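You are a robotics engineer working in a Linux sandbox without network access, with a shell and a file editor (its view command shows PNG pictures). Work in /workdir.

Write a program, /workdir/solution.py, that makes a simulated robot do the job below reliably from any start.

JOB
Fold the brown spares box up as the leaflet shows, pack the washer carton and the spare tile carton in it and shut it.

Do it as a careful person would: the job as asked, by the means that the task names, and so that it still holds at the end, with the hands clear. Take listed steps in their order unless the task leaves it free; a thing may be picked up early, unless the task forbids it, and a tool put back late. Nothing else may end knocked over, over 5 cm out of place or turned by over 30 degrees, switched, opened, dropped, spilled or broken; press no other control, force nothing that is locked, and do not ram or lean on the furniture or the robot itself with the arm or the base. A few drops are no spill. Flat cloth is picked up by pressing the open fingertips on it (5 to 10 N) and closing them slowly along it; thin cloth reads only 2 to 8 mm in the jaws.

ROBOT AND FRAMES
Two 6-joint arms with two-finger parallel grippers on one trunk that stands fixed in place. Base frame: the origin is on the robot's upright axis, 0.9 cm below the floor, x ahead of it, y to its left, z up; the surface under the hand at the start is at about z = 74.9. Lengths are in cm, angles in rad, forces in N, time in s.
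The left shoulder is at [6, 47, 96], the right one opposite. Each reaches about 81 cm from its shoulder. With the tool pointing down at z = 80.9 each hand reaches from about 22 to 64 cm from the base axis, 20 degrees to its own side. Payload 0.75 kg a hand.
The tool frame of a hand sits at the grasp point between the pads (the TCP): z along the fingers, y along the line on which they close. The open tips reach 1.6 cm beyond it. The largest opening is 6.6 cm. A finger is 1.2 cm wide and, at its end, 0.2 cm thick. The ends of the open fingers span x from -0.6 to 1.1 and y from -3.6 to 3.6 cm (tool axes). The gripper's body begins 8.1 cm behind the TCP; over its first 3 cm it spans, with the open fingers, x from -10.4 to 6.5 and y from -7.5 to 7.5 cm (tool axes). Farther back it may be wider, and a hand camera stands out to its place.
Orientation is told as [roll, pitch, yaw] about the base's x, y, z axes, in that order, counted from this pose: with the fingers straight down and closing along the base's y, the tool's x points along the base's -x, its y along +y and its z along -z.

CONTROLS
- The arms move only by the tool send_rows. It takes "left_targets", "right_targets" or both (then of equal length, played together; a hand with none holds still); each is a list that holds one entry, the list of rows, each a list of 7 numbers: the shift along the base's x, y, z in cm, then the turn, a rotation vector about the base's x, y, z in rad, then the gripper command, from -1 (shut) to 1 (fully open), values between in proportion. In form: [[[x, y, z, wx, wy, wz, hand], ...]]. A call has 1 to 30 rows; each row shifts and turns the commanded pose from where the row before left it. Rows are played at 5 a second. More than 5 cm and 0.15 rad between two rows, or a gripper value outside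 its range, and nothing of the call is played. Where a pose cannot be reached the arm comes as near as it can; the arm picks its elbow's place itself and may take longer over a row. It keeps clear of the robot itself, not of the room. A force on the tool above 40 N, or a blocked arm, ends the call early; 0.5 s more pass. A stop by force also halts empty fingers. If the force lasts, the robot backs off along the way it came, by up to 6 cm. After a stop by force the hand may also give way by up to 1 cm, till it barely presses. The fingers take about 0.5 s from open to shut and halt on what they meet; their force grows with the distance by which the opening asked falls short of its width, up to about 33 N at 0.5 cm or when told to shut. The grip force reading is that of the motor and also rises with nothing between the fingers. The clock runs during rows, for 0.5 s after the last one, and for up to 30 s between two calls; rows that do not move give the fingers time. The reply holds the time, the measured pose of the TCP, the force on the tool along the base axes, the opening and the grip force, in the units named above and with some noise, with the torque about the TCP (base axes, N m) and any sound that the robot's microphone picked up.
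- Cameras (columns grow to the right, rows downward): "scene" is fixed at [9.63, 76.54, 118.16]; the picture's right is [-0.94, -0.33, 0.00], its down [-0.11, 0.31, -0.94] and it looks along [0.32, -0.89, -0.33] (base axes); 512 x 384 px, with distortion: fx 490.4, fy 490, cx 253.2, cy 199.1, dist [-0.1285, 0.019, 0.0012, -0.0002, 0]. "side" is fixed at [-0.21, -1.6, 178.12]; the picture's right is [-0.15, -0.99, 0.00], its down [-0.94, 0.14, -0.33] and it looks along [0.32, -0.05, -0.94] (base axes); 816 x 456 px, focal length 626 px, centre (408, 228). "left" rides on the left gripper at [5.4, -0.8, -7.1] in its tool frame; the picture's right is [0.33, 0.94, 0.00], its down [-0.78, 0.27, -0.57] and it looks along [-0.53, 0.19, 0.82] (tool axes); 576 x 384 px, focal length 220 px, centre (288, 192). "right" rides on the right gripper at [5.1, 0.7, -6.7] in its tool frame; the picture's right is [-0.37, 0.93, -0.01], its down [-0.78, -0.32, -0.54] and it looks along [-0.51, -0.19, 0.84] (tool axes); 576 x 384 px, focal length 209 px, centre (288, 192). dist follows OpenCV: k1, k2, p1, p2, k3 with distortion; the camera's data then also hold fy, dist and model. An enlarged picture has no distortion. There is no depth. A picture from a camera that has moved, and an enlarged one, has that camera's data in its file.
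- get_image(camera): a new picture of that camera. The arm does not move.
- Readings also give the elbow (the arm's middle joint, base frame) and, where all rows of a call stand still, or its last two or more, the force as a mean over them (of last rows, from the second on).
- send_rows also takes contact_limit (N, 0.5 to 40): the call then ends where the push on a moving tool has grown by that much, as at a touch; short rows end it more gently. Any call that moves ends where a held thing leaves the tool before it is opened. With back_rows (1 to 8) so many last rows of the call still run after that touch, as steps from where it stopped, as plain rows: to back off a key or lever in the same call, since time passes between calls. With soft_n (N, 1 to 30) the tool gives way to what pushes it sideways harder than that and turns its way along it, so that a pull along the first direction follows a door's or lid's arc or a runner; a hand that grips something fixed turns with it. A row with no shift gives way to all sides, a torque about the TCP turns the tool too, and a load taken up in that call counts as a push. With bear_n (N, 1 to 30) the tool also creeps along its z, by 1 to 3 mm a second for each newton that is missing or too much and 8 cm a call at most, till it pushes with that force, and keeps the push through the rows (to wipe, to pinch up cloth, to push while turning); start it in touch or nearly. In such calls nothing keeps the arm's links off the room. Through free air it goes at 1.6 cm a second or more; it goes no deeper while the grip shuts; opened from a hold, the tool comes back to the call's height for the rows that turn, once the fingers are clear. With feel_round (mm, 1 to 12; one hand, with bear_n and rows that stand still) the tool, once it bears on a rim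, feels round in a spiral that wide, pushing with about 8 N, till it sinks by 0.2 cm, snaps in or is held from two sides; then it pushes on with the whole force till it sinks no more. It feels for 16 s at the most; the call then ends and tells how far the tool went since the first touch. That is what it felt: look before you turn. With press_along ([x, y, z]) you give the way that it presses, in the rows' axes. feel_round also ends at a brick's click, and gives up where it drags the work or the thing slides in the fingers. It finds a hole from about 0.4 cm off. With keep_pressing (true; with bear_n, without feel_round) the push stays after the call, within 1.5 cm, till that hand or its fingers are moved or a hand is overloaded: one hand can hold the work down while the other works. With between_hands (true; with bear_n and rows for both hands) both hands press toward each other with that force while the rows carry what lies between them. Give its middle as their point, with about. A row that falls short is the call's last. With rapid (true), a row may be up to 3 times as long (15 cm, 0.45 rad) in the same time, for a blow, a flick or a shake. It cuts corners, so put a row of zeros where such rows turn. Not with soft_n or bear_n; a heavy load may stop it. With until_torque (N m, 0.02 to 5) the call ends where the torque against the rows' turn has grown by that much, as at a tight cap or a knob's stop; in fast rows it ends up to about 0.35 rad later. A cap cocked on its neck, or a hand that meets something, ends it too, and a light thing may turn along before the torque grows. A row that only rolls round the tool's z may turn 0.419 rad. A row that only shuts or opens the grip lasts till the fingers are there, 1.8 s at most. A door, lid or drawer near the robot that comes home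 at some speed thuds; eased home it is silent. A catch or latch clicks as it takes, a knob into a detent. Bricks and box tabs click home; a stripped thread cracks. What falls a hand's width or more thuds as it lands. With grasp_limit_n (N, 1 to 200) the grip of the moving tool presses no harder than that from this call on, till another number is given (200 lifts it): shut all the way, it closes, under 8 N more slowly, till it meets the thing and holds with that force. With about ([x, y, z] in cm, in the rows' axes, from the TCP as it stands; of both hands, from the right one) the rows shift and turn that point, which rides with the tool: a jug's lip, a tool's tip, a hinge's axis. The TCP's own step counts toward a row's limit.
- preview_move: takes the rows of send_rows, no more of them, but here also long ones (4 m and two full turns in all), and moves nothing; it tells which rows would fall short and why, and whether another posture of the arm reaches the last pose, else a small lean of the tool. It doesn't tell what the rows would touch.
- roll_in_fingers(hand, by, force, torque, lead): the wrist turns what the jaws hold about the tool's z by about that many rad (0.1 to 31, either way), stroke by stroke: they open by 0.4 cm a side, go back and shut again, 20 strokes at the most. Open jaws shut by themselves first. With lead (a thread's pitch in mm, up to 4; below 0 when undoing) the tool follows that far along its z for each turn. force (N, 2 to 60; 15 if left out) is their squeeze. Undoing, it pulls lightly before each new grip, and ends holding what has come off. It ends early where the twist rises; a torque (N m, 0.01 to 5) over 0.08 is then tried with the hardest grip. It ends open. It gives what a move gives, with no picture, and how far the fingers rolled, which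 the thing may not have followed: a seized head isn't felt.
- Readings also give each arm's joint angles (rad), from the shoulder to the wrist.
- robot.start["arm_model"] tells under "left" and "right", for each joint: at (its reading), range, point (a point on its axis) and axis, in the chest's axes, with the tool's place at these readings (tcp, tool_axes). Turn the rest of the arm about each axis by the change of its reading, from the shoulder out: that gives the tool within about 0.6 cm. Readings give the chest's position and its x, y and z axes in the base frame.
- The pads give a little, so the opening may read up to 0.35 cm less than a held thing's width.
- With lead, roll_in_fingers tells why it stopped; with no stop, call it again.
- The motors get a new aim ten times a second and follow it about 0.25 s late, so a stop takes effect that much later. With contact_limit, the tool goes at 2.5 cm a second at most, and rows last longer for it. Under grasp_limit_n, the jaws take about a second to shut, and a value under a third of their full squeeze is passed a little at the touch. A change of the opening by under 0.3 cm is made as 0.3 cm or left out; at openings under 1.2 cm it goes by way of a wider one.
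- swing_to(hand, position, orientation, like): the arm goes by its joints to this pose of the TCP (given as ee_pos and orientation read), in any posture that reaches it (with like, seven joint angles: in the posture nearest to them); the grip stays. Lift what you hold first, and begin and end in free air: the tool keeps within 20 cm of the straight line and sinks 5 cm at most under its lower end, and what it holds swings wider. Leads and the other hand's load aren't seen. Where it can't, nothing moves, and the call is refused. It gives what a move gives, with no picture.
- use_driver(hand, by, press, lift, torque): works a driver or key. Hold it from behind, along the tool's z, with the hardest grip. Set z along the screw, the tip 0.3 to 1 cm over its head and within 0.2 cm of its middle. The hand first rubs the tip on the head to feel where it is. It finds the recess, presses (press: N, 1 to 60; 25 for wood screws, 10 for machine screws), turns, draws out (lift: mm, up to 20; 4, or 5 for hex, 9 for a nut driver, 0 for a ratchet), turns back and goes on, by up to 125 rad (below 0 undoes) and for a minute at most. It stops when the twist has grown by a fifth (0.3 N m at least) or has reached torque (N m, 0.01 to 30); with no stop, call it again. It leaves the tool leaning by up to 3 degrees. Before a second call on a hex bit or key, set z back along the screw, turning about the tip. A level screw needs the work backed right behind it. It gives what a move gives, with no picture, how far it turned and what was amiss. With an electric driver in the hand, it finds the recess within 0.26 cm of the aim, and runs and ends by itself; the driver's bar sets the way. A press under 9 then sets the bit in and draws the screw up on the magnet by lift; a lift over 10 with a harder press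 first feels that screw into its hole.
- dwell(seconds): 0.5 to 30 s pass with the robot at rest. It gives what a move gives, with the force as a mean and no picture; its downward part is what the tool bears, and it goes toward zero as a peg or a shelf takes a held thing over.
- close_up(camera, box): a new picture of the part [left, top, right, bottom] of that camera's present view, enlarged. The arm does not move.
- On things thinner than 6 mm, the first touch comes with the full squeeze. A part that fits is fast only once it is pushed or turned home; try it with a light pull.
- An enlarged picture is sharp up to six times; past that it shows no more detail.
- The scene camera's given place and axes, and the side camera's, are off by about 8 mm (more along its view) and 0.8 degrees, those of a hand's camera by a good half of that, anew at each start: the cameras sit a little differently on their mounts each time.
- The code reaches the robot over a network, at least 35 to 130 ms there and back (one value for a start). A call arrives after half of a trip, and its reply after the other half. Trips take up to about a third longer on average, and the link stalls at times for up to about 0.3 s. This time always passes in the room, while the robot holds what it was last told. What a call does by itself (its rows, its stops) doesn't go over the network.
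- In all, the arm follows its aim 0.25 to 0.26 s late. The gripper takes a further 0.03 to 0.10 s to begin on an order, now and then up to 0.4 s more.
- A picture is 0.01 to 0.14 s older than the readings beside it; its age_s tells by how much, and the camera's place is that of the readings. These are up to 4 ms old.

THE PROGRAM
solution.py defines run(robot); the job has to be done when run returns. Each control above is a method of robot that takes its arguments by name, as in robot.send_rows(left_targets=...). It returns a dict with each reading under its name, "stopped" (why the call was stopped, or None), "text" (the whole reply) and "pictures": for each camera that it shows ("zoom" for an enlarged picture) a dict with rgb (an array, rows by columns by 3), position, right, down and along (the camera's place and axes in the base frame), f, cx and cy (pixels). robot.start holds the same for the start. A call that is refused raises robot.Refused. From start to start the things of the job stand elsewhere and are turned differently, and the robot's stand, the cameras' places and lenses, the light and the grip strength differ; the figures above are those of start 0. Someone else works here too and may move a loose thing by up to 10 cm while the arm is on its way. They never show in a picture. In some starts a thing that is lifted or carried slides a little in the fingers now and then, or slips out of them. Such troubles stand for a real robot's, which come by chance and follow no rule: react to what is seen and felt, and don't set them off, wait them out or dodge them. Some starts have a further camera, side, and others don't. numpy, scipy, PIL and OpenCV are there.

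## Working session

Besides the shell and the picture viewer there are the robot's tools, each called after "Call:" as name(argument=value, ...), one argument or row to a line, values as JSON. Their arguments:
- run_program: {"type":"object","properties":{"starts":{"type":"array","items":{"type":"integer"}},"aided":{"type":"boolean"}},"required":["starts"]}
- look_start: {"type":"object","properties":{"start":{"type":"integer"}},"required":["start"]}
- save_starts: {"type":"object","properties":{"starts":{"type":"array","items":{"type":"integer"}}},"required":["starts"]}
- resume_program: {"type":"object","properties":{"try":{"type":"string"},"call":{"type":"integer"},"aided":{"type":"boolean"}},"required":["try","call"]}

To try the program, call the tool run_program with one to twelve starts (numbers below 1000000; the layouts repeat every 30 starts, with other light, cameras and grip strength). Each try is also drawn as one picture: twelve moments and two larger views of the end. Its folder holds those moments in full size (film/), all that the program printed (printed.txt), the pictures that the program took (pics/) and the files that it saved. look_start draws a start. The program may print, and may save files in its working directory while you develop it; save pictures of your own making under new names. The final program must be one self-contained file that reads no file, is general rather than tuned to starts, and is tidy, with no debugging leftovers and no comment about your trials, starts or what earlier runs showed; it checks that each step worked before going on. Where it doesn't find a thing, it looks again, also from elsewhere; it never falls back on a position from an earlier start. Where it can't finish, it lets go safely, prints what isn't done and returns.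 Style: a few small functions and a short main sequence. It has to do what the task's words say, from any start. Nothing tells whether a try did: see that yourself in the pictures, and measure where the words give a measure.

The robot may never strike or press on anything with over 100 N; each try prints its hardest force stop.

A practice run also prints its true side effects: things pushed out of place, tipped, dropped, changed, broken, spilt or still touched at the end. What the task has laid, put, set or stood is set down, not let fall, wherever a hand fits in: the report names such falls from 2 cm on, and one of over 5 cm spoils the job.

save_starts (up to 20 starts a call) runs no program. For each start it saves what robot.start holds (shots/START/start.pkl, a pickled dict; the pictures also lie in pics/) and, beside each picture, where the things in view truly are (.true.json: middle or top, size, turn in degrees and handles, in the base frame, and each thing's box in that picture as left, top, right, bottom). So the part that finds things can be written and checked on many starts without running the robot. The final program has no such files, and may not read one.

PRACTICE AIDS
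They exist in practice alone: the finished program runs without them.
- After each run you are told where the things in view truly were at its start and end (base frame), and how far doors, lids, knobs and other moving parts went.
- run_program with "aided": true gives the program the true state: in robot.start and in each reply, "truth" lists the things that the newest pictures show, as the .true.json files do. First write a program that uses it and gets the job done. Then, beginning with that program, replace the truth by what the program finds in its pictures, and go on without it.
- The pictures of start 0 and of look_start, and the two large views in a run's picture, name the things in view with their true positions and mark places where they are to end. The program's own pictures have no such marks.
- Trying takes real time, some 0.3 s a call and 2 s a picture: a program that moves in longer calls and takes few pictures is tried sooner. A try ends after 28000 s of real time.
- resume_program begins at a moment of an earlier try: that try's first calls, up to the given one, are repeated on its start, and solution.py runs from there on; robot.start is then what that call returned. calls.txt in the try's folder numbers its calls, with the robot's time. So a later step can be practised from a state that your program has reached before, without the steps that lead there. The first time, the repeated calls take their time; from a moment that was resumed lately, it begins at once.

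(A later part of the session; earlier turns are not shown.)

```bash
cd /workdir && cat src/b_box.py src/c_see.py
```

```text
# ---------------------------------------------------------------- the blank

CARD = 0.3


def mirrored(outline):
    return [(-x, y) for x, y in outline[::-1]]


class Panel:
    """A slab of card. Its outline runs anticlockwise from one end of its crease to the other."""

    def __init__(self, parent, outline):
        self.parent = parent
        self.corners = np.c_[outline, np.full(len(outline), CARD / 2)]
        self.hinge, self.axis = self.corners[0], unit(self.corners[0] - self.corners[-1])
        hull = ConvexHull(np.r_[self.corners - CARD / 2 * Z, self.corners + CARD / 2 * Z])
        self.faces = np.unique(hull.equations.round(4), axis=0)
        self.edges = np.array([(point + up * CARD / 2, unit(b - a), np.cross(unit(b - a), Z) + up)
                               for a, b in zip(self.corners, np.roll(self.corners, -1, 0))
                               for point in np.linspace(a, b, int(norm(b - a) / 0.4))[1:-1] for up in (Z, -Z)])


def cut_blank():
    middle = [("base", None, [(7.65, -6.65), (7.65, 6.65)]),
              ("front wall", "base", [(-7.65, -6.65), (-7.8, -7.2), (-7.8, -11.17)]),
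              ("wall top", "front wall", [(-7.4, -11.17), (-7.4, -11.84)]),
              ("inner wall", "wall top", [(-7.4, -11.84), (-7.08, -16.12), (-5.95, -16.12), (-5.78, -16.42),
                                          (-2.62, -16.42), (-2.45, -16.12)]),
              ("back wall", "base", [(7.65, 6.65), (7.65, 11.15)]),
              ("lid", "back wall", [(7.27, 11.15), (7.27, 23.5)]),
              ("flap", "lid", [(6.71, 23.5), (5.57, 27.2)])]
    paired = [("{} side", "base", [(7.65, -6.35), (12.15, -6.35), (12.15, 6.35), (7.65, 6.35)]),
              ("{} front ear", "{} side", [(7.97, -6.35), (7.97, -12.15), (10.95, -12.15), (11.95, -10.13), (11.95, -6.35)]),
              ("{} back ear", "{} side", [(11.95, 6.35), (11.95, 9.6), (10.94, 11.6), (7.97, 11.6), (7.97, 6.35)]),
              ("{} wing", "lid", [(7.25, 11.85), (7.95, 11.97), (8.75, 12.48), (9.85, 13.87), (10.9, 15.98),
                                  (10.9, 21.45), (7.25, 22.85)])]
    panels = {name: Panel(parent, half + mirrored(half)) for name, parent, half in middle}
    for name, parent, right in paired:
        for side, outline in (("right", right), ("left", mirrored(right))):
            panels[name.format(side)] = Panel(parent.format(side), outline)
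    return panels


PANELS = cut_blank()


def folded(folds):
    """For each panel, the pose that takes it from the flat blank to its place."""
    poses = {None: np.eye(4)}
    for name, panel in PANELS.items():
        poses[name] = poses[panel.parent] @ turn(panel.axis, folds.get(name, 0), panel.hinge)
    del poses[None]
    return poses


def hangs_on(name, crease):
    return name == crease or name is not None and hangs_on(PANELS[name].parent, crease)


def cast(eye, rays, poses):
    """For each ray, a number for the first face that it meets (0 for none) and how far off that is."""
    faces, depth = np.zeros(len(rays), int), np.full(len(rays), np.inf)
    for name, pose in poses.items():
        planes = PANELS[name].faces @ inv(pose)
        slope = planes[:, :3] @ rays.T + 1e-12
        along = -(planes @ [*eye, 1])[:, None] / slope
        entry, leave = np.where(slope < 0, along, 0), np.where(slope > 0, along, np.inf)
        hit = entry.max(0) < np.minimum(leave.min(0), depth)
        faces[hit], depth[hit] = 1 + 16 * list(PANELS).index(name) + entry[:, hit].argmax(0), entry[:, hit].max(0)
    return faces, depth



# ---------------------------------------------------------------- seeing

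BENCH_HEIGHT = 74.2
WORKPLACE = shift(35.5, 1) @ turn(Z, 180)
TRUNK = 16
TUCKED = 72
BENT = 0.55
CELL = 0.3
MAP = np.dstack(np.meshgrid(np.arange(8, 82, CELL), np.arange(-62, 48, CELL), 0, indexing="ij"))
FINGER = np.array([(x, y, z) for xs, ys, z in (((-0.4, 0.9), (-0.1, 0.3), 1.75), ((-1, 3.2), (0, 3.2), -6.9))
                   for x in xs for y in ys])
CARTON = np.array([(3.65, 2.25, 0), (-3.65, 2.25, 0), (-3.65, -2.25, 0), (3.65, -2.25, 0)])
VIEW_NOISE = np.repeat([0.04, 0.002], 3)

# distance, tilt, its direction and the hand's roll
LEANING_STANCES = [(12, 30, 70, 140), (14, 30, -80, 90), (9, 0, 0, 60), (16, 22, 0, 10), (12, 20, 180, -30),
                   (10, 32, 90, -70), (12, 30, -70, -140)]

Fit = namedtuple("Fit", "change doubt good bad strain")


def ramp(values, low, high):
    return np.clip((values - low) / (high - low), 0, 1)


class View:
    """A picture from a hand's camera, with layers that run from -1 (no) to 1 (yes) and are 0 on the fingers."""

    def __init__(self, arm, picture):
        self.arm, self.joints = arm, arm.joints
        self.focus, self.centre = picture["f"], np.array([picture["cx"], picture["cy"]]) - 0.5
        self.rgb = cv2.GaussianBlur(picture["rgb"].astype(np.float32), (0, 0), 0.8)
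        self.shown = np.ones(self.rgb.shape[:2], np.float32)
        for side in (1, -1):
            finger = apply(inv(arm.mount), (FINGER + arm.opening / 2 * Y) * [1, side, 1])
            cv2.fillConvexPoly(self.shown, cv2.convexHull(np.int32(self.pixels(finger))), 0)
        colour = np.log(self.rgb + 4)
        if arm.bench_colour is None:
            lit = colour[self.rgb[..., 1] * self.shown > 40]
            redness = lit[:, 0] - lit[:, 1]
            arm.bench_colour = np.median(lit[abs(redness - np.percentile(redness, 12)) < 0.08], axis=0)
        self.colour = colour - arm.bench_colour
        red, green, blue = cv2.split(self.colour)
        bench, card, lit = ramp(red - green, 0.16, 0.08), ramp(red - green, 0.2, 0.27), ramp(green, -1.4, -1.1)
        white = ramp(blue, 0.25, 0.4) * ramp(red - green, 0.03, 0.08) * ramp(blue - red, -0.36, -0.28)
        self.card = (card - bench) * (1 - white) * lit * self.shown
        self.white = (2 * white - 1) * self.shown
        vivid = ramp(green - 0.7 * red - 0.3 * blue, 0.06, 0.13) * bench * lit
        self.green = (2 * cv2.morphologyEx(vivid, cv2.MORPH_CLOSE, np.ones((9, 9))) - 1) * self.shown

    def camera(self):
        return self.arm.pose(self.joints) @ self.arm.mount

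    def pixels(self, points):
        return points[..., :2] / np.maximum(points[..., 2:], 0.1) * self.focus + self.centre

    def rays(self, pixels):
        return np.c_[(pixels - self.centre) / self.focus, np.ones(len(pixels))]


def sample(image, pixels):
    return cv2.remap(image, np.float32(pixels), None, cv2.INTER_LINEAR)


class Outline:
    """The points of the box's edges that a view should show against the bench."""

    def __init__(self, view, seen, folds):
        self.view, self.seen, self.poses = view, seen, folded(folds)
        names = np.concatenate([[name] * len(panel.edges) for name, panel in PANELS.items()])
        edges = np.concatenate([PANELS[name].edges @ pose[:3, :3].T + [pose[:3, 3], ZERO, ZERO]
                                for name, pose in self.poses.items()])
        eye = inv(seen)[:3, 3]
        for step in (0.002, 0.2):
            free = cast(eye, edges[:, 0] + step * edges[:, 2] - eye, self.poses)[0] == 0
            names, edges = names[free], edges[free]
        self.names, self.points = names, edges[:, 0]
        self.at = view.pixels(apply(seen, self.points))
        across = unit(self.drift(edges[:, 1])) @ [[0, -1], [1, 0]]
        self.across = across * np.sign((self.drift(edges[:, 2]) * across).sum(1))[:, None]

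    def drift(self, direction):
        """The pixels by which the points move for each cm in a direction."""
        return (self.view.pixels(apply(self.seen, self.points + 0.01 * direction)) - self.at) / 0.01

    def slopes(self):
        """How the points move outward with the box's pose and with each fold."""
        by_shift = np.transpose([(self.drift(axis) * self.across).sum(1) for axis in (X, Y, Z)])
        by_fold = []
        for crease, panel in PANELS.items():
            pose, moved = self.poses[crease], np.isin(self.names, [name for name in PANELS if hangs_on(name, crease)])
            swing = np.cross(pose[:3, :3] @ panel.axis, self.points - apply(pose, panel.hinge))
            by_fold.append(np.radians((swing * by_shift).sum(1)) * moved)
        return np.c_[by_shift, np.cross(self.points, by_shift)], np.transpose(by_fold)

    def profile(self, image, steps):
        return sample(image, self.at[:, None] + self.across[:, None] * np.array(steps)[:, None])

    def error(self, reach):
        """How many pixels outside each point card gives way to bench, and whether it does."""
        steps = np.arange(-reach - 3, reach + 3.1, 0.5)
        card, fall = self.profile(self.view.card, steps), -np.diff(self.profile(self.view.rgb, steps) @ [1, -0.7, 0])
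        windows = np.lib.stride_tricks.sliding_window_view(fall, 12, axis=1)
        strength = windows[..., 4:8].sum(2) * (card[:, :-12] > 0.5) * (card[:, 12:] < -0.5)
        best = strength.argmax(1)
        weight = np.maximum(windows[np.arange(len(best)), best], 0) ** 2 + 1e-9
        return steps[best] + 0.25 + 0.5 * weight @ np.arange(12) / weight.sum(1), strength.max(1) > 4

    def verdict(self):
        """How many points the picture bears out, and how many it belies."""
        inside, outside = self.profile(self.view.card, [-3, 3]).T
        even = np.ptp(self.profile(self.view.colour[..., 0], [-3, 0, 3]), axis=1) < 0.2
        return np.array([((inside > 0.5) & (outside < -0.5)).sum(), ((inside < -0.5) | (outside > 0.5) & even).sum()])


def unevenness(faces, values):
    count = np.bincount(faces)
    mean = np.bincount(faces, values) / (count + 1e-9)
    return count @ np.log((np.bincount(faces, (values - mean[faces]) ** 2) + 0.1) / (count + 1) + 0.003)


class Box:
    """What is believed about the box and the arms' calibration, with its covariance.

    The unknowns are small changes: to the box's pose, to each fold, and for each
    arm to its base, its joint readings and its camera's mount.
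    """

    def __init__(self, arms):
        self.pose, self.folds = shift(z=BENCH_HEIGHT), dict.fromkeys(PANELS, 0.0)
        first = 6 + len(PANELS)
        self.parts = {arm: slice(first + 18 * i, first + 18 * i + 18) for i, arm in enumerate(arms)}
        arm = np.repeat([0.3, 0.002, 0.01, 0.04, 0.4, 0.8, 0.01], [3, 3, 3, 3, 2, 1, 3])
        self.doubt = np.diag(np.r_[0, 0, 1, 0, 0, 0, np.zeros(len(PANELS)), arm, arm] ** 2)

    def unsure(self, index, spread):
        self.doubt[index], self.doubt[:, index] = 0, 0
        self.doubt[index, index] = np.square(spread)

    def expect(self, name, angle, spread=15):
        self.folds[name] = angle
        self.unsure(6 + list(PANELS).index(name), spread)

    def doubtful(self):
        return [name for name, variance in zip(PANELS, np.diag(self.doubt)[6:]) if variance > 40]

    def seen(self, view, change):
        """The box's pose in the axes of a view's camera."""
        arm = view.arm
        base, offset, mount = change[self.parts[arm]].reshape(3, 6)
        camera = arm.base @ twist(base) @ arm.chain(view.joints + arm.offset + offset)[0] @ arm.mount @ twist(mount)
        return inv(camera) @ self.pose @ twist(change[:6])

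    def slopes(self, view, change):
        """How the box seems to move, in its own axes, with each unknown."""
        back = inv(self.seen(view, change))
        return np.transpose([difference(back @ self.seen(view, change + step), np.eye(4)) * 1e4
                             for step in 1e-4 * np.eye(len(change))])

    def bent(self, change):
        return {name: angle + more for (name, angle), more in zip(self.folds.items(), change[6:])}

    def fit(self, views, reach):
        """Lay the outline on the views. Gives the change, the doubt that is left and the pictures' verdict."""
        count = len(self.doubt)
        prior = block_diag(self.doubt, *[np.diag(VIEW_NOISE ** 2)] * len(views))
        change = np.zeros(len(prior))
        slopes = [self.slopes(view, change[:count]) for view in views]
        for reach in np.geomspace(reach, 1.5, 9):
            rows, errors, verdict = [], [], 0
            for i, view in enumerate(views):
                own = slice(count + 6 * i, count + 6 * i + 6)
                outline = Outline(view, self.seen(view, change) @ twist(change[own]), self.bent(change))
                error, sure = outline.error(reach)
                by_pose, by_fold = outline.slopes()
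                row = np.zeros((len(error), len(change)))
                row[:, :count], row[:, own], row[:, 6:6 + len(PANELS)] = by_pose @ slopes[i], by_pose, by_fold
                weight = sure / np.hypot(1, 3 * error / reach) / (0.7 + reach / 4)
                rows.append(row * weight[:, None])
                errors.append((error + row @ change) * weight)
                verdict += outline.verdict()
            rows, errors = np.vstack(rows), np.concatenate(errors)
            doubt = np.linalg.solve(np.eye(len(prior)) + prior @ rows.T @ rows, prior)
            change = doubt @ rows.T @ errors
        strain = (rows @ change) @ (errors - rows @ change)
        return Fit(change[:count], doubt[:count, :count], *verdict, strain / len(views))

    def adopt(self, fit):
        self.pose, self.folds, self.doubt = self.pose @ twist(fit.change[:6]), self.bent(fit.change), fit.doubt
        for arm, part in self.parts.items():
            base, offset, mount = fit.change[part].reshape(3, 6)
            arm.base, arm.offset, arm.mount = arm.base @ twist(base), arm.offset + offset, arm.mount @ twist(mount)

    def scan(self, views, name, angles):
        """Set a fold to the angle at which each face of the box covers an evenly coloured part of the views."""
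        trials = [{other: pose for other, pose in folded({**self.folds, name: angle}).items() if hangs_on(other, name)}
                  for angle in angles]
        swept = np.vstack([apply(pose, PANELS[other].corners) for poses in trials for other, pose in poses.items()])
        costs = np.zeros(len(angles))
        for view in views:
            camera, region = inv(self.pose) @ view.camera(), np.zeros_like(view.shown)
            cv2.fillConvexPoly(region, cv2.convexHull(np.int32(view.pixels(apply(inv(camera), swept)))), 1)
            rows, columns = 2 * np.argwhere((cv2.blur(region, (9, 9)) * view.shown)[::2, ::2]).T
            eye, rays = camera[:3, 3], view.rays(np.c_[columns, rows]) @ camera[:3, :3].T
            shade, card = view.colour[rows, columns, 0], view.card[rows, columns]
            behind, far = cast(eye, rays, {other: pose for other, pose in folded(self.folds).items() if other not in trials[0]})
            for i, poses in enumerate(trials):
                faces, depth = cast(eye, rays, poses)
                faces = np.where(depth < far, faces, behind)
                costs[i] += unevenness(faces, shade) + unevenness(faces, card / 8) + 2 * (1 - card) @ (faces > 0)
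        if np.ptp(costs) > 100:
            self.expect(name, angles[costs.argmin()], 2)

    def shape(self):
        return [apply(pose, PANELS[name].corners) for name, pose in folded(self.folds).items()]

    def study(self, views, pose, reach=24):
        """Bring the belief in line with the views, from a guess at the pose, if they bear it out."""
        self.unsure([0, 1, 5], [2, 2, 0.1])
        before, self.pose = (self.pose, dict(self.folds), self.doubt.copy()), pose
        for name in self.doubtful() * 2:
            self.pose = self.pose @ twist(self.fit(views, reach).change[:6] * [1, 1, 0, 0, 0, 1])
            self.scan(views, name, np.arange(0, 118, 3))
            self.scan(views, name, self.folds[name] + np.linspace(-2, 2, 9))
        fit = self.fit(views, reach)
        if sound(fit):
            self.adopt(fit)
        else:
            self.pose, self.folds, self.doubt = before
        return sound(fit)

    def moved(self, views):
        """The pose near the believed one at which the views best show the edges that are not in doubt."""
        poses = np.array([self.pose @ shift(x, y) @ turn(Z, yaw)
                          for x, y, yaw in product(range(-12, 13), range(-12, 13), range(-36, 37, 6))])
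        scores, loose = 0, [name for name, crease in product(PANELS, self.doubtful()) if hangs_on(name, crease)]
        for view in views:
            seen, card = inv(view.camera()) @ poses, cv2.GaussianBlur(view.card, (0, 0), 3)
            outline = Outline(view, inv(view.camera()) @ self.pose, self.folds)
            at = view.pixels(outline.points @ seen[:, :3, :3].transpose(0, 2, 1) + seen[:, None, :3, 3])
            inside, outside = (sample(card, at + step * outline.across) for step in (-5, 5))
            scores += np.minimum(inside, -outside) @ ~np.isin(outline.names, loose)
        return poses[scores.argmax()]

    def follow(self, views):
        """See the box where it is believed to be, or else near there."""
        return self.study(views, self.pose) or self.study(views, self.moved(views), 12)

    def find(self, views):
        """Search the whole bench for the blank, either way round."""
        last, fits = self.pose, []
        matches = match(mosaic(views, "card", last[2, 3]), self.shape(), 2.5)
        for _ in range(2):
            self.pose = shift(z=last[2, 3]) @ matches[0][1]
            self.unsure([0, 1, 5], [2, 2, 0.1])
            fits.append((self.pose, self.fit(views, 36)))
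            matches = [(score, pose) for score, pose in matches if pose[:3, 0] @ self.pose[:3, 0] < 0]
        self.pose = last
        return self.study(views, max(fits, key=lambda entry: entry[1].good - entry[1].bad)[0], 36)


def mosaic(views, layer, height):
    """A map of the bench from above: the mean of a layer over the views that show each place."""
    total, count = 0, 1e-3
    for view in views:
        pixels = view.pixels(apply(inv(view.camera()), MAP + height * Z))
        total, count = total + sample(getattr(view, layer), pixels), count + sample(view.shown, pixels)
    return total / count


def cell(points):
    """The column and row of the map for points on the bench."""
    return (points[..., 1::-1] - MAP[0, 0, 1::-1]) / CELL


def footprint(shape, size):
    mask = np.zeros((2 * size + 1, 2 * size + 1), np.float32)
    for corners in shape:
        cv2.fillPoly(mask, [np.int32(np.round(corners[:, 1::-1] / CELL)) + size], 1)
    return mask


def match(evidence, shape, rim):
    """(score, pose) for each turn of a shape, the best first, where the map shows it and not its rim."""
    matches, size = [], int((norm(np.vstack(shape), axis=1).max() + rim) / CELL) + 1
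    disc = cv2.getStructuringElement(cv2.MORPH_ELLIPSE, (2 * int(rim / CELL) + 1,) * 2)
    evidence = cv2.GaussianBlur(evidence, (0, 0), 1.3)
    for yaw in range(0, 360, 4):
        inside = footprint([apply(turn(Z, yaw), corners) for corners in shape], size)
        around = cv2.dilate(inside, disc) - inside
        scores = cv2.filter2D(evidence, -1, inside - around, borderType=cv2.BORDER_CONSTANT) / (inside + around).sum()
        matches.append((scores.max(), shift(*MAP.reshape(-1, 3)[scores.argmax()]) @ turn(Z, yaw)))
    return sorted(matches, key=lambda entry: -entry[0])


def sound(fit):
    return fit.good > max(25, 3 * fit.bad) and fit.strain < 40


class Worker(Rig):
    """The arms together with what their cameras have seen."""

    def __init__(self, robot):
        super().__init__(robot)
        self.box = Box(self.arms)
        self.surveys = {arm: [] for arm in self.arms}

    def bench(self):
        return shift(z=self.box.pose[2, 3])

    def reaches(self, arm, pose, bend=BENT):
        """Whether the hand gets to a pose clear of the trunk and the joints' ends, the elbow bent by so many rad."""
        pose = self.frame @ pose
        q = arm.posture(pose) if apply(pose, HAND_HULL[:-1])[:, 0].min() > TRUNK else None
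        return q is not None and q[2] > bend and abs(q - arm.range.T).min() > bend / 10

    def other(self, arm):
        return self.left if arm is self.right else self.right

    def either_way(self, arm, poses, bend=BENT):
        """No turn or a half turn of the hand, whichever reaches the poses with the straighter wrist, or None."""
        flips = [flip for flip in (np.eye(4), turn(Z, 180, tip())) if all(self.reaches(arm, pose @ flip, bend) for pose in poses)]
        return min(flips, key=lambda flip: abs(arm.posture(self.frame @ poses[0] @ flip)[5]), default=None)

    def retire(self, *arms):
        for arm in arms:
            rest = tool([30, 38 if arm is self.left else -38, 24], -Z, Y)
            if norm(difference(self.bench() @ rest, arm.pose(arm.q))) > 3:
                self.swing(arm, inv(self.frame) @ self.bench() @ rest, OPEN)

    def view(self, arm):
        return View(arm, self.call("get_image", camera=arm.name)["pictures"][arm.name])

    def views(self, arm, spot, stances):
        """Pictures of a spot on the bench, each from as near to its stance as the hand can safely get."""
        for distance, tilt, toward, roll in stances:
            self.retire(self.other(arm))
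            self.frame = self.bench()
            for x, y in sorted(product(range(24, 48, 2), range(-34, 35, 2)), key=lambda place: norm(np.subtract(place, spot[:2]))):
                pose = shift(x, y) @ turn(Z, heading(arm.points[0] - [x, y, 0]) + toward) @ turn(Y, tilt) \
                    @ turn(Z, roll - toward) @ shift(x=2.5, z=distance) @ turn(X, 180)
                ahead, _, up = apply(pose, HAND_HULL).T
                if all(ahead < 46 + 0.6 * up) and all((ahead > TRUNK + 3) | (up > 26)) and self.reaches(arm, pose):
                    self.swing(arm, pose, OPEN)
                    yield self.view(arm)
                    break

    def overhead(self, arm, spot, height):
        rolls = (115, 0, -115) if arm.q[5] < 0 else (-115, 0, 115)
        return list(self.views(arm, spot, [(height, 0, 0, roll) for roll in rolls]))

    def survey(self, arm):
        self.surveys[arm] = self.overhead(arm, (37, 8 if arm is self.left else -20), 20)
        return self.surveys[arm]

    def find_box(self):
        for arm in (self.right, self.left, self.right):
            if self.box.find(self.survey(arm)):
                return
        raise Failed("the box is not to be seen")

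    def calibrate(self, arm, first=()):
        """Look at the blank from many sides, to learn where the hand truly is."""
        for view in chain(first, self.views(arm, self.box.pose[:3, 3], LEANING_STANCES)):
            fit = self.box.fit([view], 30)
            if sound(fit):
                self.box.adopt(fit)
            elif fit.good + fit.bad > 80:
                self.find_box()

    def look(self, arm, at=ZERO):
        """See afresh where the box is and how it is folded."""
        for _ in tries(3, "the box does not look as it should"):
            height = max(12, np.vstack(self.box.shape())[:, 2].max() + 6)
            if self.box.follow(self.overhead(arm, apply(self.box.pose, at), height)):
                break
            self.find_box()
        self.frame = self.box.pose

    def release(self):
        """Set down what is held and take both hands off the work."""
        self.frame = self.bench()
        for arm in self.arms:
            height = apply(self.now(arm), tip())[2]
            with suppress(Failed):
                if arm.opening > arm.gap + 2:
                    self.move({arm: shift(z=0.6 - height) @ self.now(arm)}, 0.5, contact_limit=8)
            with suppress(Failed):
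                if height < 19:
                    self.let_go(arm, min(OPEN, arm.opening + 2))
                self.retire(arm)
        if self.box.folds["flap"] > TUCKED:
            self.box.expect("lid", 80)
        elif self.box.folds["back wall"] > 25:
            self.box.expect("back wall", 40)
            self.box.expect("lid", self.box.folds["lid"] / 3)


def get_bearings(rig):
    rig.retire(*rig.arms)
    rig.find_box()
    rig.calibrate(rig.right)
    rig.calibrate(rig.left, rig.survey(rig.left))
```

```bash
cd /workdir && cat dev/tail.py dev/g30.py dev/g1.py dev/mk.sh dev/l.sh dev/s.sh; cat src/z_main.py
```

```text
# ---- development aids
import sys,pickle,time,functools,traceback
from PIL import Image
np.set_printoptions(precision=2,suppress=True,linewidth=200)
TN=lambda n:'brown spares box '+{'flap':'lid flap','left wing':'left lid wing','right wing':'right lid wing'}.get(n,n)
AB=lambda n:''.join(w[0] for w in n.split()).upper()
class D: n=0; truth={}; t=0; t0=time.time(); log=None; k=0; r=None; o=[]; shown={}; verbose=False; watch=None
def L(*a):
    if D.log is None: D.log=open('log.txt','w')
    if D.o: print('    bear',*D.o,file=D.log); D.o=[]
    print(D.n,*a,file=D.log,flush=True)
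_call=Rig.call
def call(s,c,**k):
    r=_call(s,c,**k); D.n+=1; D.t=r.get('time',D.t)
    if 'time' in r: D.r=r
    D.last=r
    if r.get('truth'): D.truth={t['name']:t for t in r['truth']}
    for key in r:
        if 'reach' in key or key=='heard' or key=='stopped' and r[key]: L('  !!',key,str(r[key])[:110])
    return r
Rig.call=call
def tang(n): return D.truth.get(TN(n),{}).get('now',np.nan)
def tall(): return ' '.join(f'{AB(n)}={tang(n):.0f}' for n in PANELS if abs(tang(n))>.5)
def draw(box,v):
    a=v.rgb.astype(np.uint8).copy(); seen=inv(v.camera())@box.pose
    for c in box.shape():
        p=apply(seen,c)
        if p[:,2].min()>1: cv2.polylines(a,[np.int32(v.pixels(p)*16)],True,(0,255,255),1,cv2.LINE_AA,4)
    return a
def snap(rig,name,cams=('scene',),at=(0,3,3),size=16):
    ims=[]
    for cam in cams:
        if cam in('left','right'): im=rig.call('get_image',camera=cam)['pictures'][cam]['rgb']
        else:
            c=rig.cams[cam]; d=apply(rig.box.pose,at)-c['position']; z=d@c['along']; u=c['cx']+c['f']*(d@c['right'])/z; v=c['cy']+c['f']*(d@c['down'])/z; w=size*c['f']/z
            im=rig.call('close_up',camera=cam,box=[u-w,v-w*.75,u+w,v+w*.75])['pictures']['zoom']['rgb']
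            if cam=='side': im=im[:,104:712]
        ims.append(cv2.resize(im,(512,384),interpolation=cv2.INTER_AREA))
    Image.fromarray(np.hstack(ims)).save(f'snap_{D.n:04d}_{name}.png')
_fit=Box.fit
def fit(s,views,reach):
    f=_fit(s,views,reach); D.fit=f
    if not sound(f): L('  unsound',views[0].arm.name,len(views),f.good,f.bad,round(f.strain))
    return f
Box.fit=fit
_study=Box.study
def look(b,views,*a,**k):
    P=b.pose; v=_study(b,views,*a,**k); arm=views[0].arm; f=D.fit; d=difference(inv(P)@b.pose,np.eye(4))
    L(f'  look {arm.name[0]} ({b.pose[0,3]:.1f},{b.pose[1,3]:.1f},{heading(b.pose[:,0]):.0f}) moved {d[0]:.1f},{d[1]:.1f},{np.degrees(d[5]):.0f} fit {f.good}/{f.bad}/{f.strain:.0f}',' '.join(f'{AB(n)}={a:.0f}/{tang(n):.0f}' for n,a in b.folds.items() if abs(a-D.shown.get(n,(0,0))[0])>2.5 or abs(tang(n)-D.shown.get(n,(0,0))[1])>2.5 if not D.shown.update({n:(a,tang(n))})))
    return v
Box.study=look
def traced(f):
    @functools.wraps(f)
    def g(*a,**k):
        L(f.__name__,*[x.name if isinstance(x,Arm) else round(x,1) if isinstance(x,float) else x for x in a if isinstance(x,(str,int,float,Arm))],f't={D.t:.0f}/{time.time()-D.t0:.0f}')
        D.watch=([x for x in a if isinstance(x,str) and x in PANELS]+[None])[0]
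        return f(*a,**k)
    return g
for _n in 'pick set_aside prise pinch_fold route fold_ear raise_front roll_front lock_front raise_back start_wing fold_flap stow lift_lid lower_lid tuck_flap press_lid'.split():
    if _n in globals(): globals()[_n]=traced(globals()[_n])
_jaws=Rig.jaws
def jaws(s,arm,gap,limit=200):
    _jaws(s,arm,gap,limit)
    if limit<200 or gap==0: L('  jaws',arm.name[0],gap,limit,'->',arm.opening,D.r[arm.name+'_gripper_force'],s.frame[:3,:3].T@D.r[arm.name+'_ft_force'],apply(s.now(arm),tip())-apply(s.told(arm).pose,tip()))
Rig.jaws=jaws
_bear=Rig.bear
def bear(s,arm,ways,force,step=1.5,**k):
    for w in ways:
        _bear(s,arm,[w],force,step,**k); e=apply(s.now(arm),tip())-apply(s.told(arm).pose,tip())
        if D.verbose: D.o.append(f'{-arm.force[2]:.0f}/{arm.felt[2]:.0f}/{e[0]:.1f}/{arm.opening:.1f}/{D.r[arm.name+"_gripper_force"]:.0f}'+(f'/{tang(D.watch):.0f}' if D.watch else ''))
Rig.bear=bear
def mark(rig,name):
    st=dict(n=D.n,truth=D.truth,arms=[a.__dict__ for a in rig.arms],box={k:v for k,v in rig.box.__dict__.items() if k!='parts'},rig={k:v for k,v in rig.__dict__.items() if k not in('robot','arms','left','right','box','surveys','move')})
    pickle.dump(st,open(f'ck_{name}.pkl','wb')); L('CK',name,tall(),f't={D.t:.0f}/{time.time()-D.t0:.0f}')
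def restore(st,robot=None):
    rig=Worker.__new__(Worker); rig.__dict__.update(st['rig']); rig.robot=robot; rig.arms=rig.left,rig.right=Arm.__new__(Arm),Arm.__new__(Arm)
    for a,d in zip(rig.arms,st['arms']): a.__dict__.update(d)
    rig.box=Box(rig.arms); rig.box.__dict__.update(st['box']); rig.surveys={a:[] for a in rig.arms}; D.n=st['n']; D.truth=st['truth']; return rig
def begin(robot,ck=None):
    if ck: return restore(pickle.load(open(f'/workdir/runs/{ck}.pkl','rb')),robot)
    rig=Worker(robot); rig.cams={k:{a:b for a,b in v.items() if a!='rgb'} for k,v in robot.start['pictures'].items()}; return rig
_view=Worker.view
def view(s,arm):
    v=_view(s,arm)
    st=dict(n=D.n,truth=D.truth,arms=[a.__dict__ for a in s.arms],box={k:x for k,x in s.box.__dict__.items() if k!='parts'},rig={'frame':s.frame},hand=arm.name,f=v.focus,png=cv2.imencode('.png',D.last['pictures'][arm.name]['rgb'])[1])
    with open('views.pkl','ab') as f: pickle.dump(st,f)
    return v
Worker.view=view
def run(robot):
    try: go(robot)
    except Exception as e: L(' < '.join(f'{x.name}:{x.lineno}' for x in traceback.extract_tb(e.__traceback__)[::-1]),repr(e)[:200]); print('FAILED')
    L('END',tall(),f't={D.t:.0f}/{time.time()-D.t0:.0f}')
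def stepwise(rig,names=('back wall','lid','flap','left wing','right wing')):
    mv=rig.move
    def move(paths,step=1.5,pause=1,**k):
        paths={a:p if isinstance(p,list) else [p] for a,p in paths.items()}; n=max(map(len,paths.values()))
        for i in range(n):
            mv({a:p[min(i,len(p)-1)] for a,p in paths.items()},step,pause*(i==n-1),**k); t=D.truth.get('brown spares box',{})
            L('   ',np.array(t.get('centre',[0,0])[:2]),t.get('yaw'),*[f'{AB(x)}={tang(x):.0f}' for x in names],*[f'{a.name[0]}{apply(rig.now(a),tip()).round(1)}{(apply(rig.now(a),tip())-apply(rig.told(a).pose,tip())).round(1)}{(rig.frame[:3,:3].T@a.felt).round()}' for a in paths])
    rig.move=move
_release=Worker.release
def release(s):
    e=sys.exc_info()[1]; L('TROUBLE',' < '.join(x.name for x in traceback.extract_tb(e.__traceback__)[::-1] if len(x.name)>1),str(e)[:90],tall()); _release(s)
Worker.release=release
def steps(rig,first=0,last=8):
    for _,step in STEPS[first:last]:
        t=carry_out(rig,step); mark(rig,step.__name__)
        if t: return L('GAVE UP',t)
FRONT=('front wall','wall top','inner wall','right side','left side','right front ear','left front ear')
def movewise(rig,names=FRONT):
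    mv=rig.move
    def move(paths,*a,**k):
        try: mv(paths,*a,**k)
        finally:
            t=D.truth.get('brown spares box',{})
            L('   ',np.array(t.get('centre',[0,0])[:3]),t.get('yaw'),*[f'{AB(x)}={tang(x):.0f}' for x in names],*[f'{a.name[0]}{apply(rig.now(a),tip()).round(1)}{(apply(rig.now(a),tip())-apply(rig.told(a).pose,tip())).round(1)}{(rig.frame[:3,:3].T@a.felt).round()} {a.opening}' for a in paths])
    rig.move=move
def go(robot):
    rig=begin(robot,'077_start76/ck_fold_ears'); left=rig.left; cams=('side','left','right')
    rig.frame=rig.box.pose
    raise_front(rig)
    rig.move({left: [front_hand(-2.9, 6, 30, 4.8, (2, -3)),front_hand(-2.6, 4.85, 22, 4.6, (1, -4))]}, 0.5)
    rig.move({left: [front_hand(-2.9, 3.1, 10, 4, (0, -3)), front_hand(-2.9, 1.5, 0, 4, (0, -2)),front_hand(-2.9, 0.45, 0, 4, (-1, -1))]}, 0.4)
    rig.move({left: [front_hand(-5.2, 0.45, 0, 1.45)]}, 0.3); rig.wait(5)
    rig.let_go(left,5)
    for name in ("front wall", "wall top", "inner wall"): rig.box.expect(name, 50)
    rig.retire(rig.left); rig.let_go(rig.right,3); rig.look(rig.left); mark(rig,'open')
    movewise(rig); raise_front(rig)
    try: roll_front(rig)
    finally: pass
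def go(robot): steps(begin(robot))
#!/bin/bash
cd /workdir; cat src/*.py dev/tail.py dev/$1.py > solution.py; python3 -m py_compile solution.py
#!/bin/bash
cd /workdir; d=$(ls -d runs/${1}* | tail -1); echo $d; cut -c1-${3:-900} $d/log.txt | tail -${2:-60}
#!/bin/bash
cd /workdir; for d in runs/$1_*; do echo "== $d $(grep -oE '^[0-9]+ (pick|prise|pinch_fold|route|fold_ear|raise_front|raise_back|stow|lower_lid|tuck_flap|press_lid)' $d/log.txt | cut -d' ' -f2 | sort | uniq -c | awk '{printf "%s:%s ",$2,$1}')"; grep -E 'TROUBLE|GAVE|Error|END' $d/log.txt | cut -c1-${2:-230}; done


# ---------------------------------------------------------------- the job

STEPS = [("finding the box", get_bearings), ("making room", clear_workplace), ("folding the sides up", fold_sides),
         ("folding the ears in", fold_ears), ("locking the front wall", fold_front),
         ("folding the back wall, wings and flap", fold_lid), ("packing the cartons", pack), ("shutting the lid", shut)]


def carry_out(rig, step):
    """Do a step; when it goes wrong, let go, look and start it again. Gives what went wrong last, or None."""
    for attempt in range(4):
        try:
            if attempt and step is not get_bearings:
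                rig.look(rig.right)
            return step(rig)
        except (Failed, rig.robot.Refused) as error:
            trouble = str(error)
            rig.release()
    return trouble


def run(robot):
    rig = Worker(robot)
    for done, (_, step) in enumerate(STEPS):
        trouble = carry_out(rig, step)
        if trouble:
            print(f"Not done: {'; '.join(name for name, _ in STEPS[done:])} ({trouble}).")
            return
    print("The box is folded, packed and shut.")
```

```bash
cd /workdir && for s in 92 96 97 101 102 103 104 107 108 111 113 114; do echo == $s; awk '/CK fold_ears/{f=1} f{print; n++} n>9{exit}' runs/087_start$s/log.txt | cut -c1-200; done
```

```text
== 92
642 CK fold_ears RS=72 LS=76 RFE=84 LFE=84 RBE=85 LBE=79 t=1578/1348
642 raise_front t=1578/1348
649   jaws r 0 18 -> 0.21 24.1 [2.48 1.37 3.6 ] [-0.05 -0.05  0.3 ]
653 roll_front t=1626/1391
655   !! stopped stopped in row 11 (left hand): the held thing left the tool; the commanded pose is now the measured one
659   jaws l 0 10 -> 2.71 9.0 [ 0.05 -1.   -2.7 ] [-0.07  0.08  0.23]
663 lock_front t=1651/1427
689   unsound left 3 146 113 2
689   unsound left 3 162 62 2
689   unsound left 3 162 63 2
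== 96
503 CK fold_ears RS=74 LS=76 RFE=83 LFE=82 RBE=85 LBE=82 t=1301/1078
503 raise_front t=1301/1078
511   jaws r 0 18 -> 0.21 17.2 [0.77 1.46 1.  ] [-0.12 -0.2   0.12]
515 roll_front t=1350/1117
518   !! stopped stopped in row 7 (left hand): the held thing left the tool; the commanded pose is now the measured one
521   !! heard click, click
521   jaws l 0 10 -> 0.9 11.0 [ 0.75 -1.14  1.3 ] [-0.39  0.25  0.36]
525 lock_front t=1369/1146
551   look l (35.2,0.5,-178) moved -0.4,0.0,-1 fit 355/0/2 FW=90/89 WT=82/80 IW=97/99 RS=90/90 LS=89/89 RFE=90/90 LFE=90/90
551 CK fold_front FW=89 WT=80 IW=99 RS=90 LS=89 RFE=90 LFE=90 RBE=85 LBE=82 RW=1 t=1440/1209
== 97
479 CK fold_ears RS=76 LS=77 RFE=86 LFE=83 RBE=85 LBE=82 t=1310/1060
479 raise_front t=1310/1060
486   jaws r 0 18 -> 0.22 17.6 [1.91 1.19 1.5 ] [-0.03  0.04  0.08]
490 roll_front t=1360/1100
493   !! stopped stopped in row 7 (left hand): the held thing left the tool; the commanded pose is now the measured one
496   jaws l 0 10 -> 0.86 21.2 [ 0.8 -0.7 -0.5] [-0.22  0.1   0.29]
497   !! heard click, click
500 lock_front t=1380/1129
524   look l (34.8,0.6,180) moved 0.2,0.1,-0 fit 271/5/2 FW=90/89 WT=82/81 IW=97/98 RS=90/90 LS=90/89 RFE=90/90 LFE=90/90
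524 CK fold_front FW=89 WT=81 IW=98 RS=90 LS=89 RFE=90 LFE=90 RBE=85 LBE=82 t=1453/1192
== 101
466 CK fold_ears RS=75 LS=78 RFE=84 LFE=83 RBE=86 LBE=84 t=1233/1012
466 raise_front t=1233/1012
473   jaws r 0 18 -> 0.22 17.3 [1.72 1.99 0.7 ] [ 0.01 -0.16 -0.13]
477 roll_front t=1282/1051
479   !! stopped stopped in row 9 (left hand): the held thing left the tool; the commanded pose is now the measured one
483   jaws l 0 10 -> 0.84 21.6 [-1.89  1.91  1.  ] [-0.35  0.09  0.46]
487 lock_front t=1302/1080
514   look l (35.7,1.2,180) moved -0.4,-0.3,-1 fit 309/59/5 FW=45/46 WT=53/40 IW=50/63 RS=78/78 LS=78/84
514 raise_front t=1375/1140
521   jaws r 0 18 -> 0.22 18.6 [-0.01  1.4   0.2 ] [-0.16  0.15 -0.19]
== 102
518 CK fold_ears RS=76 LS=74 RFE=84 LFE=84 RBE=86 LBE=83 t=1382/1142
518 raise_front t=1382/1142
527   jaws r 0 18 -> 0.21 17.0 [2.15 2.66 2.4 ] [-0.12 -0.02  0.02]
531 roll_front t=1434/1181
534   !! stopped stopped in row 7 (left hand): the held thing left the tool; the commanded pose is now the measured one
537   jaws l 0 10 -> 0.87 16.9 [-0.39  0.31 -0.9 ] [-0.38  0.28  0.46]
538   !! heard click, click
541 lock_front t=1454/1212
567   look l (35.0,0.5,180) moved -0.1,0.3,-1 fit 271/4/1 FW=90/89 WT=82/80 IW=97/99 RS=90/90 LS=89/89 RFE=90/90 LFE=90/90
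567 CK fold_front FW=89 WT=80 IW=99 RS=90 LS=89 RFE=90 LFE=90 RBE=85 LBE=82 RW=1 t=1528/1277
== 103
457 CK fold_ears RS=76 LS=80 RFE=87 LFE=84 RBE=85 LBE=83 t=1248/1021
457 raise_front t=1248/1021
464   jaws r 0 18 -> 0.22 20.1 [1.21 0.47 1.1 ] [-0.13 -0.08 -0.11]
468 roll_front t=1297/1057
470   !! stopped stopped in row 12 (left hand): the held thing left the tool; the commanded pose is now the measured one
472   !! stopped stopped in row 7 (left hand): the held thing left the tool; the commanded pose is now the measured one
475   jaws l 0 10 -> 0.86 20.5 [-1.43  2.74  0.5 ] [-0.06  0.29  0.33]
476   !! heard click, click
479 lock_front t=1319/1089
503   look l (35.1,0.1,-179) moved -0.3,0.4,-1 fit 261/0/2 FW=90/89 WT=82/80 IW=97/99 RS=90/90 LS=89/89 RFE=90/90 LFE=90/90
== 104
487 CK fold_ears RS=76 LS=78 RFE=86 LFE=83 RBE=85 LBE=82 t=1326/1087
487 raise_front t=1326/1087
494   jaws r 0 18 -> 0.19 20.3 [0.94 2.18 1.2 ] [-0.25  0.24 -0.03]
498 roll_front t=1374/1125
501   !! stopped stopped in row 7 (left hand): the held thing left the tool; the commanded pose is now the measured one
504   jaws l 0 10 -> 0.88 12.3 [ 0.33  1.59 -0.4 ] [-0.3   0.14  0.24]
505   !! heard click, click
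508 lock_front t=1395/1156
534   look l (34.6,1.1,180) moved -0.2,0.0,-1 fit 243/0/3 FW=90/89 WT=82/81 IW=97/98 RS=90/90 LS=89/89 RFE=90/90 LFE=90/90
534 CK fold_front FW=89 WT=81 IW=98 RS=90 LS=89 RFE=90 LFE=90 RBE=85 LBE=82 RW=1 t=1469/1222
== 107
459 CK fold_ears RS=75 LS=77 RFE=85 LFE=84 RBE=84 LBE=82 t=1241/1030
459 raise_front t=1241/1030
466   jaws r 0 18 -> 0.2 19.4 [2.29 2.52 1.6 ] [-0.12  0.17  0.09]
470 roll_front t=1289/1071
472   !! stopped stopped in row 12 (left hand): the held thing left the tool; the commanded pose is now the measured one
476   jaws l 0 10 -> 0.87 13.8 [ 0.21  0.39 -0.3 ] [-0.15  0.14  0.33]
477   !! heard click, click
480 lock_front t=1308/1101
505   look l (34.8,1.0,-178) moved -0.2,0.0,-1 fit 237/5/2 FW=90/89 WT=82/81 IW=97/98 RS=90/90 LS=89/89 RFE=90/90 LFE=90/90
505 CK fold_front FW=89 WT=81 IW=98 RS=90 LS=89 RFE=90 LFE=90 RBE=84 LBE=81 RW=1 t=1379/1156
== 108
462 CK fold_ears RS=75 LS=75 RFE=86 LFE=83 RBE=87 LBE=84 t=1251/1051
462 raise_front t=1251/1051
469   jaws r 0 18 -> 0.21 17.5 [2.14 1.65 2.1 ] [ 0.03 -0.   -0.2 ]
473 roll_front t=1299/1091
476   !! stopped stopped in row 7 (left hand): the held thing left the tool; the commanded pose is now the measured one
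479   jaws l 0 10 -> 0.83 19.3 [-1.35  2.03 -0.6 ] [-0.28  0.11  0.08]
483 lock_front t=1318/1121
510   look l (34.8,1.2,-178) moved 0.0,-0.2,1 fit 251/11/6 FW=47/47 WT=53/49 IW=60/63 RS=79/80 LS=78/81
510 raise_front t=1392/1179
517   jaws r 0 18 -> 0.21 16.8 [1.16 1.66 1.3 ] [-0.04  0.09 -0.08]
== 111
476 CK fold_ears RS=76 LS=77 RFE=85 LFE=82 RBE=86 LBE=81 t=1344/1113
476 raise_front t=1344/1113
484   jaws r 0 18 -> 0.21 22.8 [1.3 2.7 1.8] [ 0.15 -0.12  0.05]
488 roll_front t=1393/1149
490   !! stopped stopped in row 12 (left hand): the held thing left the tool; the commanded pose is now the measured one
492   !! stopped stopped in row 7 (left hand): the held thing left the tool; the commanded pose is now the measured one
493   !! stopped stopped in row 1 (left hand): the held thing left the tool; the commanded pose is now the measured one
496   jaws l 0 10 -> 0.9 8.2 [ 0.1  1.8 -1.2] [-0.29  0.29  0.36]
497   !! heard click, click
500 lock_front t=1416/1183
== 113
449 CK fold_ears RS=76 LS=78 RFE=87 LFE=83 RBE=87 LBE=84 t=1211/993
449 raise_front t=1211/993
456   jaws r 0 18 -> 0.2 19.9 [0.86 1.47 0.8 ] [-0.02 -0.07 -0.02]
460 roll_front t=1258/1033
465   jaws l 0 10 -> 0.88 8.7 [ 0.37  1.89 -0.3 ] [ 0.25  0.04 -0.09]
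466   !! heard click, click
469 lock_front t=1276/1060
490   look l (34.3,1.1,-177) moved 0.4,-0.1,0 fit 232/11/1 FW=90/89 WT=82/80 IW=97/99 RS=90/90 LS=89/89 RFE=90/90 LFE=90/90
490 CK fold_front FW=89 WT=80 IW=99 RS=90 LS=89 RFE=90 LFE=90 RBE=86 LBE=83 RW=1 t=1342/1113
490 raise_back t=1342/1113
== 114
466 CK fold_ears RS=75 LS=77 RFE=86 LFE=82 RBE=84 LBE=83 t=1291/1057
466 raise_front t=1291/1057
473   jaws r 0 18 -> 0.2 20.3 [2.38 2.42 0.4 ] [-0.24  0.11  0.03]
477 roll_front t=1338/1092
479   !! stopped stopped in row 9 (left hand): the held thing left the tool; the commanded pose is now the measured one
483   jaws l 0 10 -> 1.74 9.6 [-0.63  2.89 -5.1 ] [-0.17  0.26  0.13]
487 lock_front t=1358/1122
512   look l (36.2,1.8,179) moved -0.4,-0.6,-0 fit 237/27/8 FW=52/49 WT=52/55 IW=49/46 RS=79/81 LS=78/82
512 raise_front t=1428/1180
519   jaws r 0 18 -> 0.2 23.1 [1.67 2.82 1.4 ] [-0.09 -0.14 -0.21]
```

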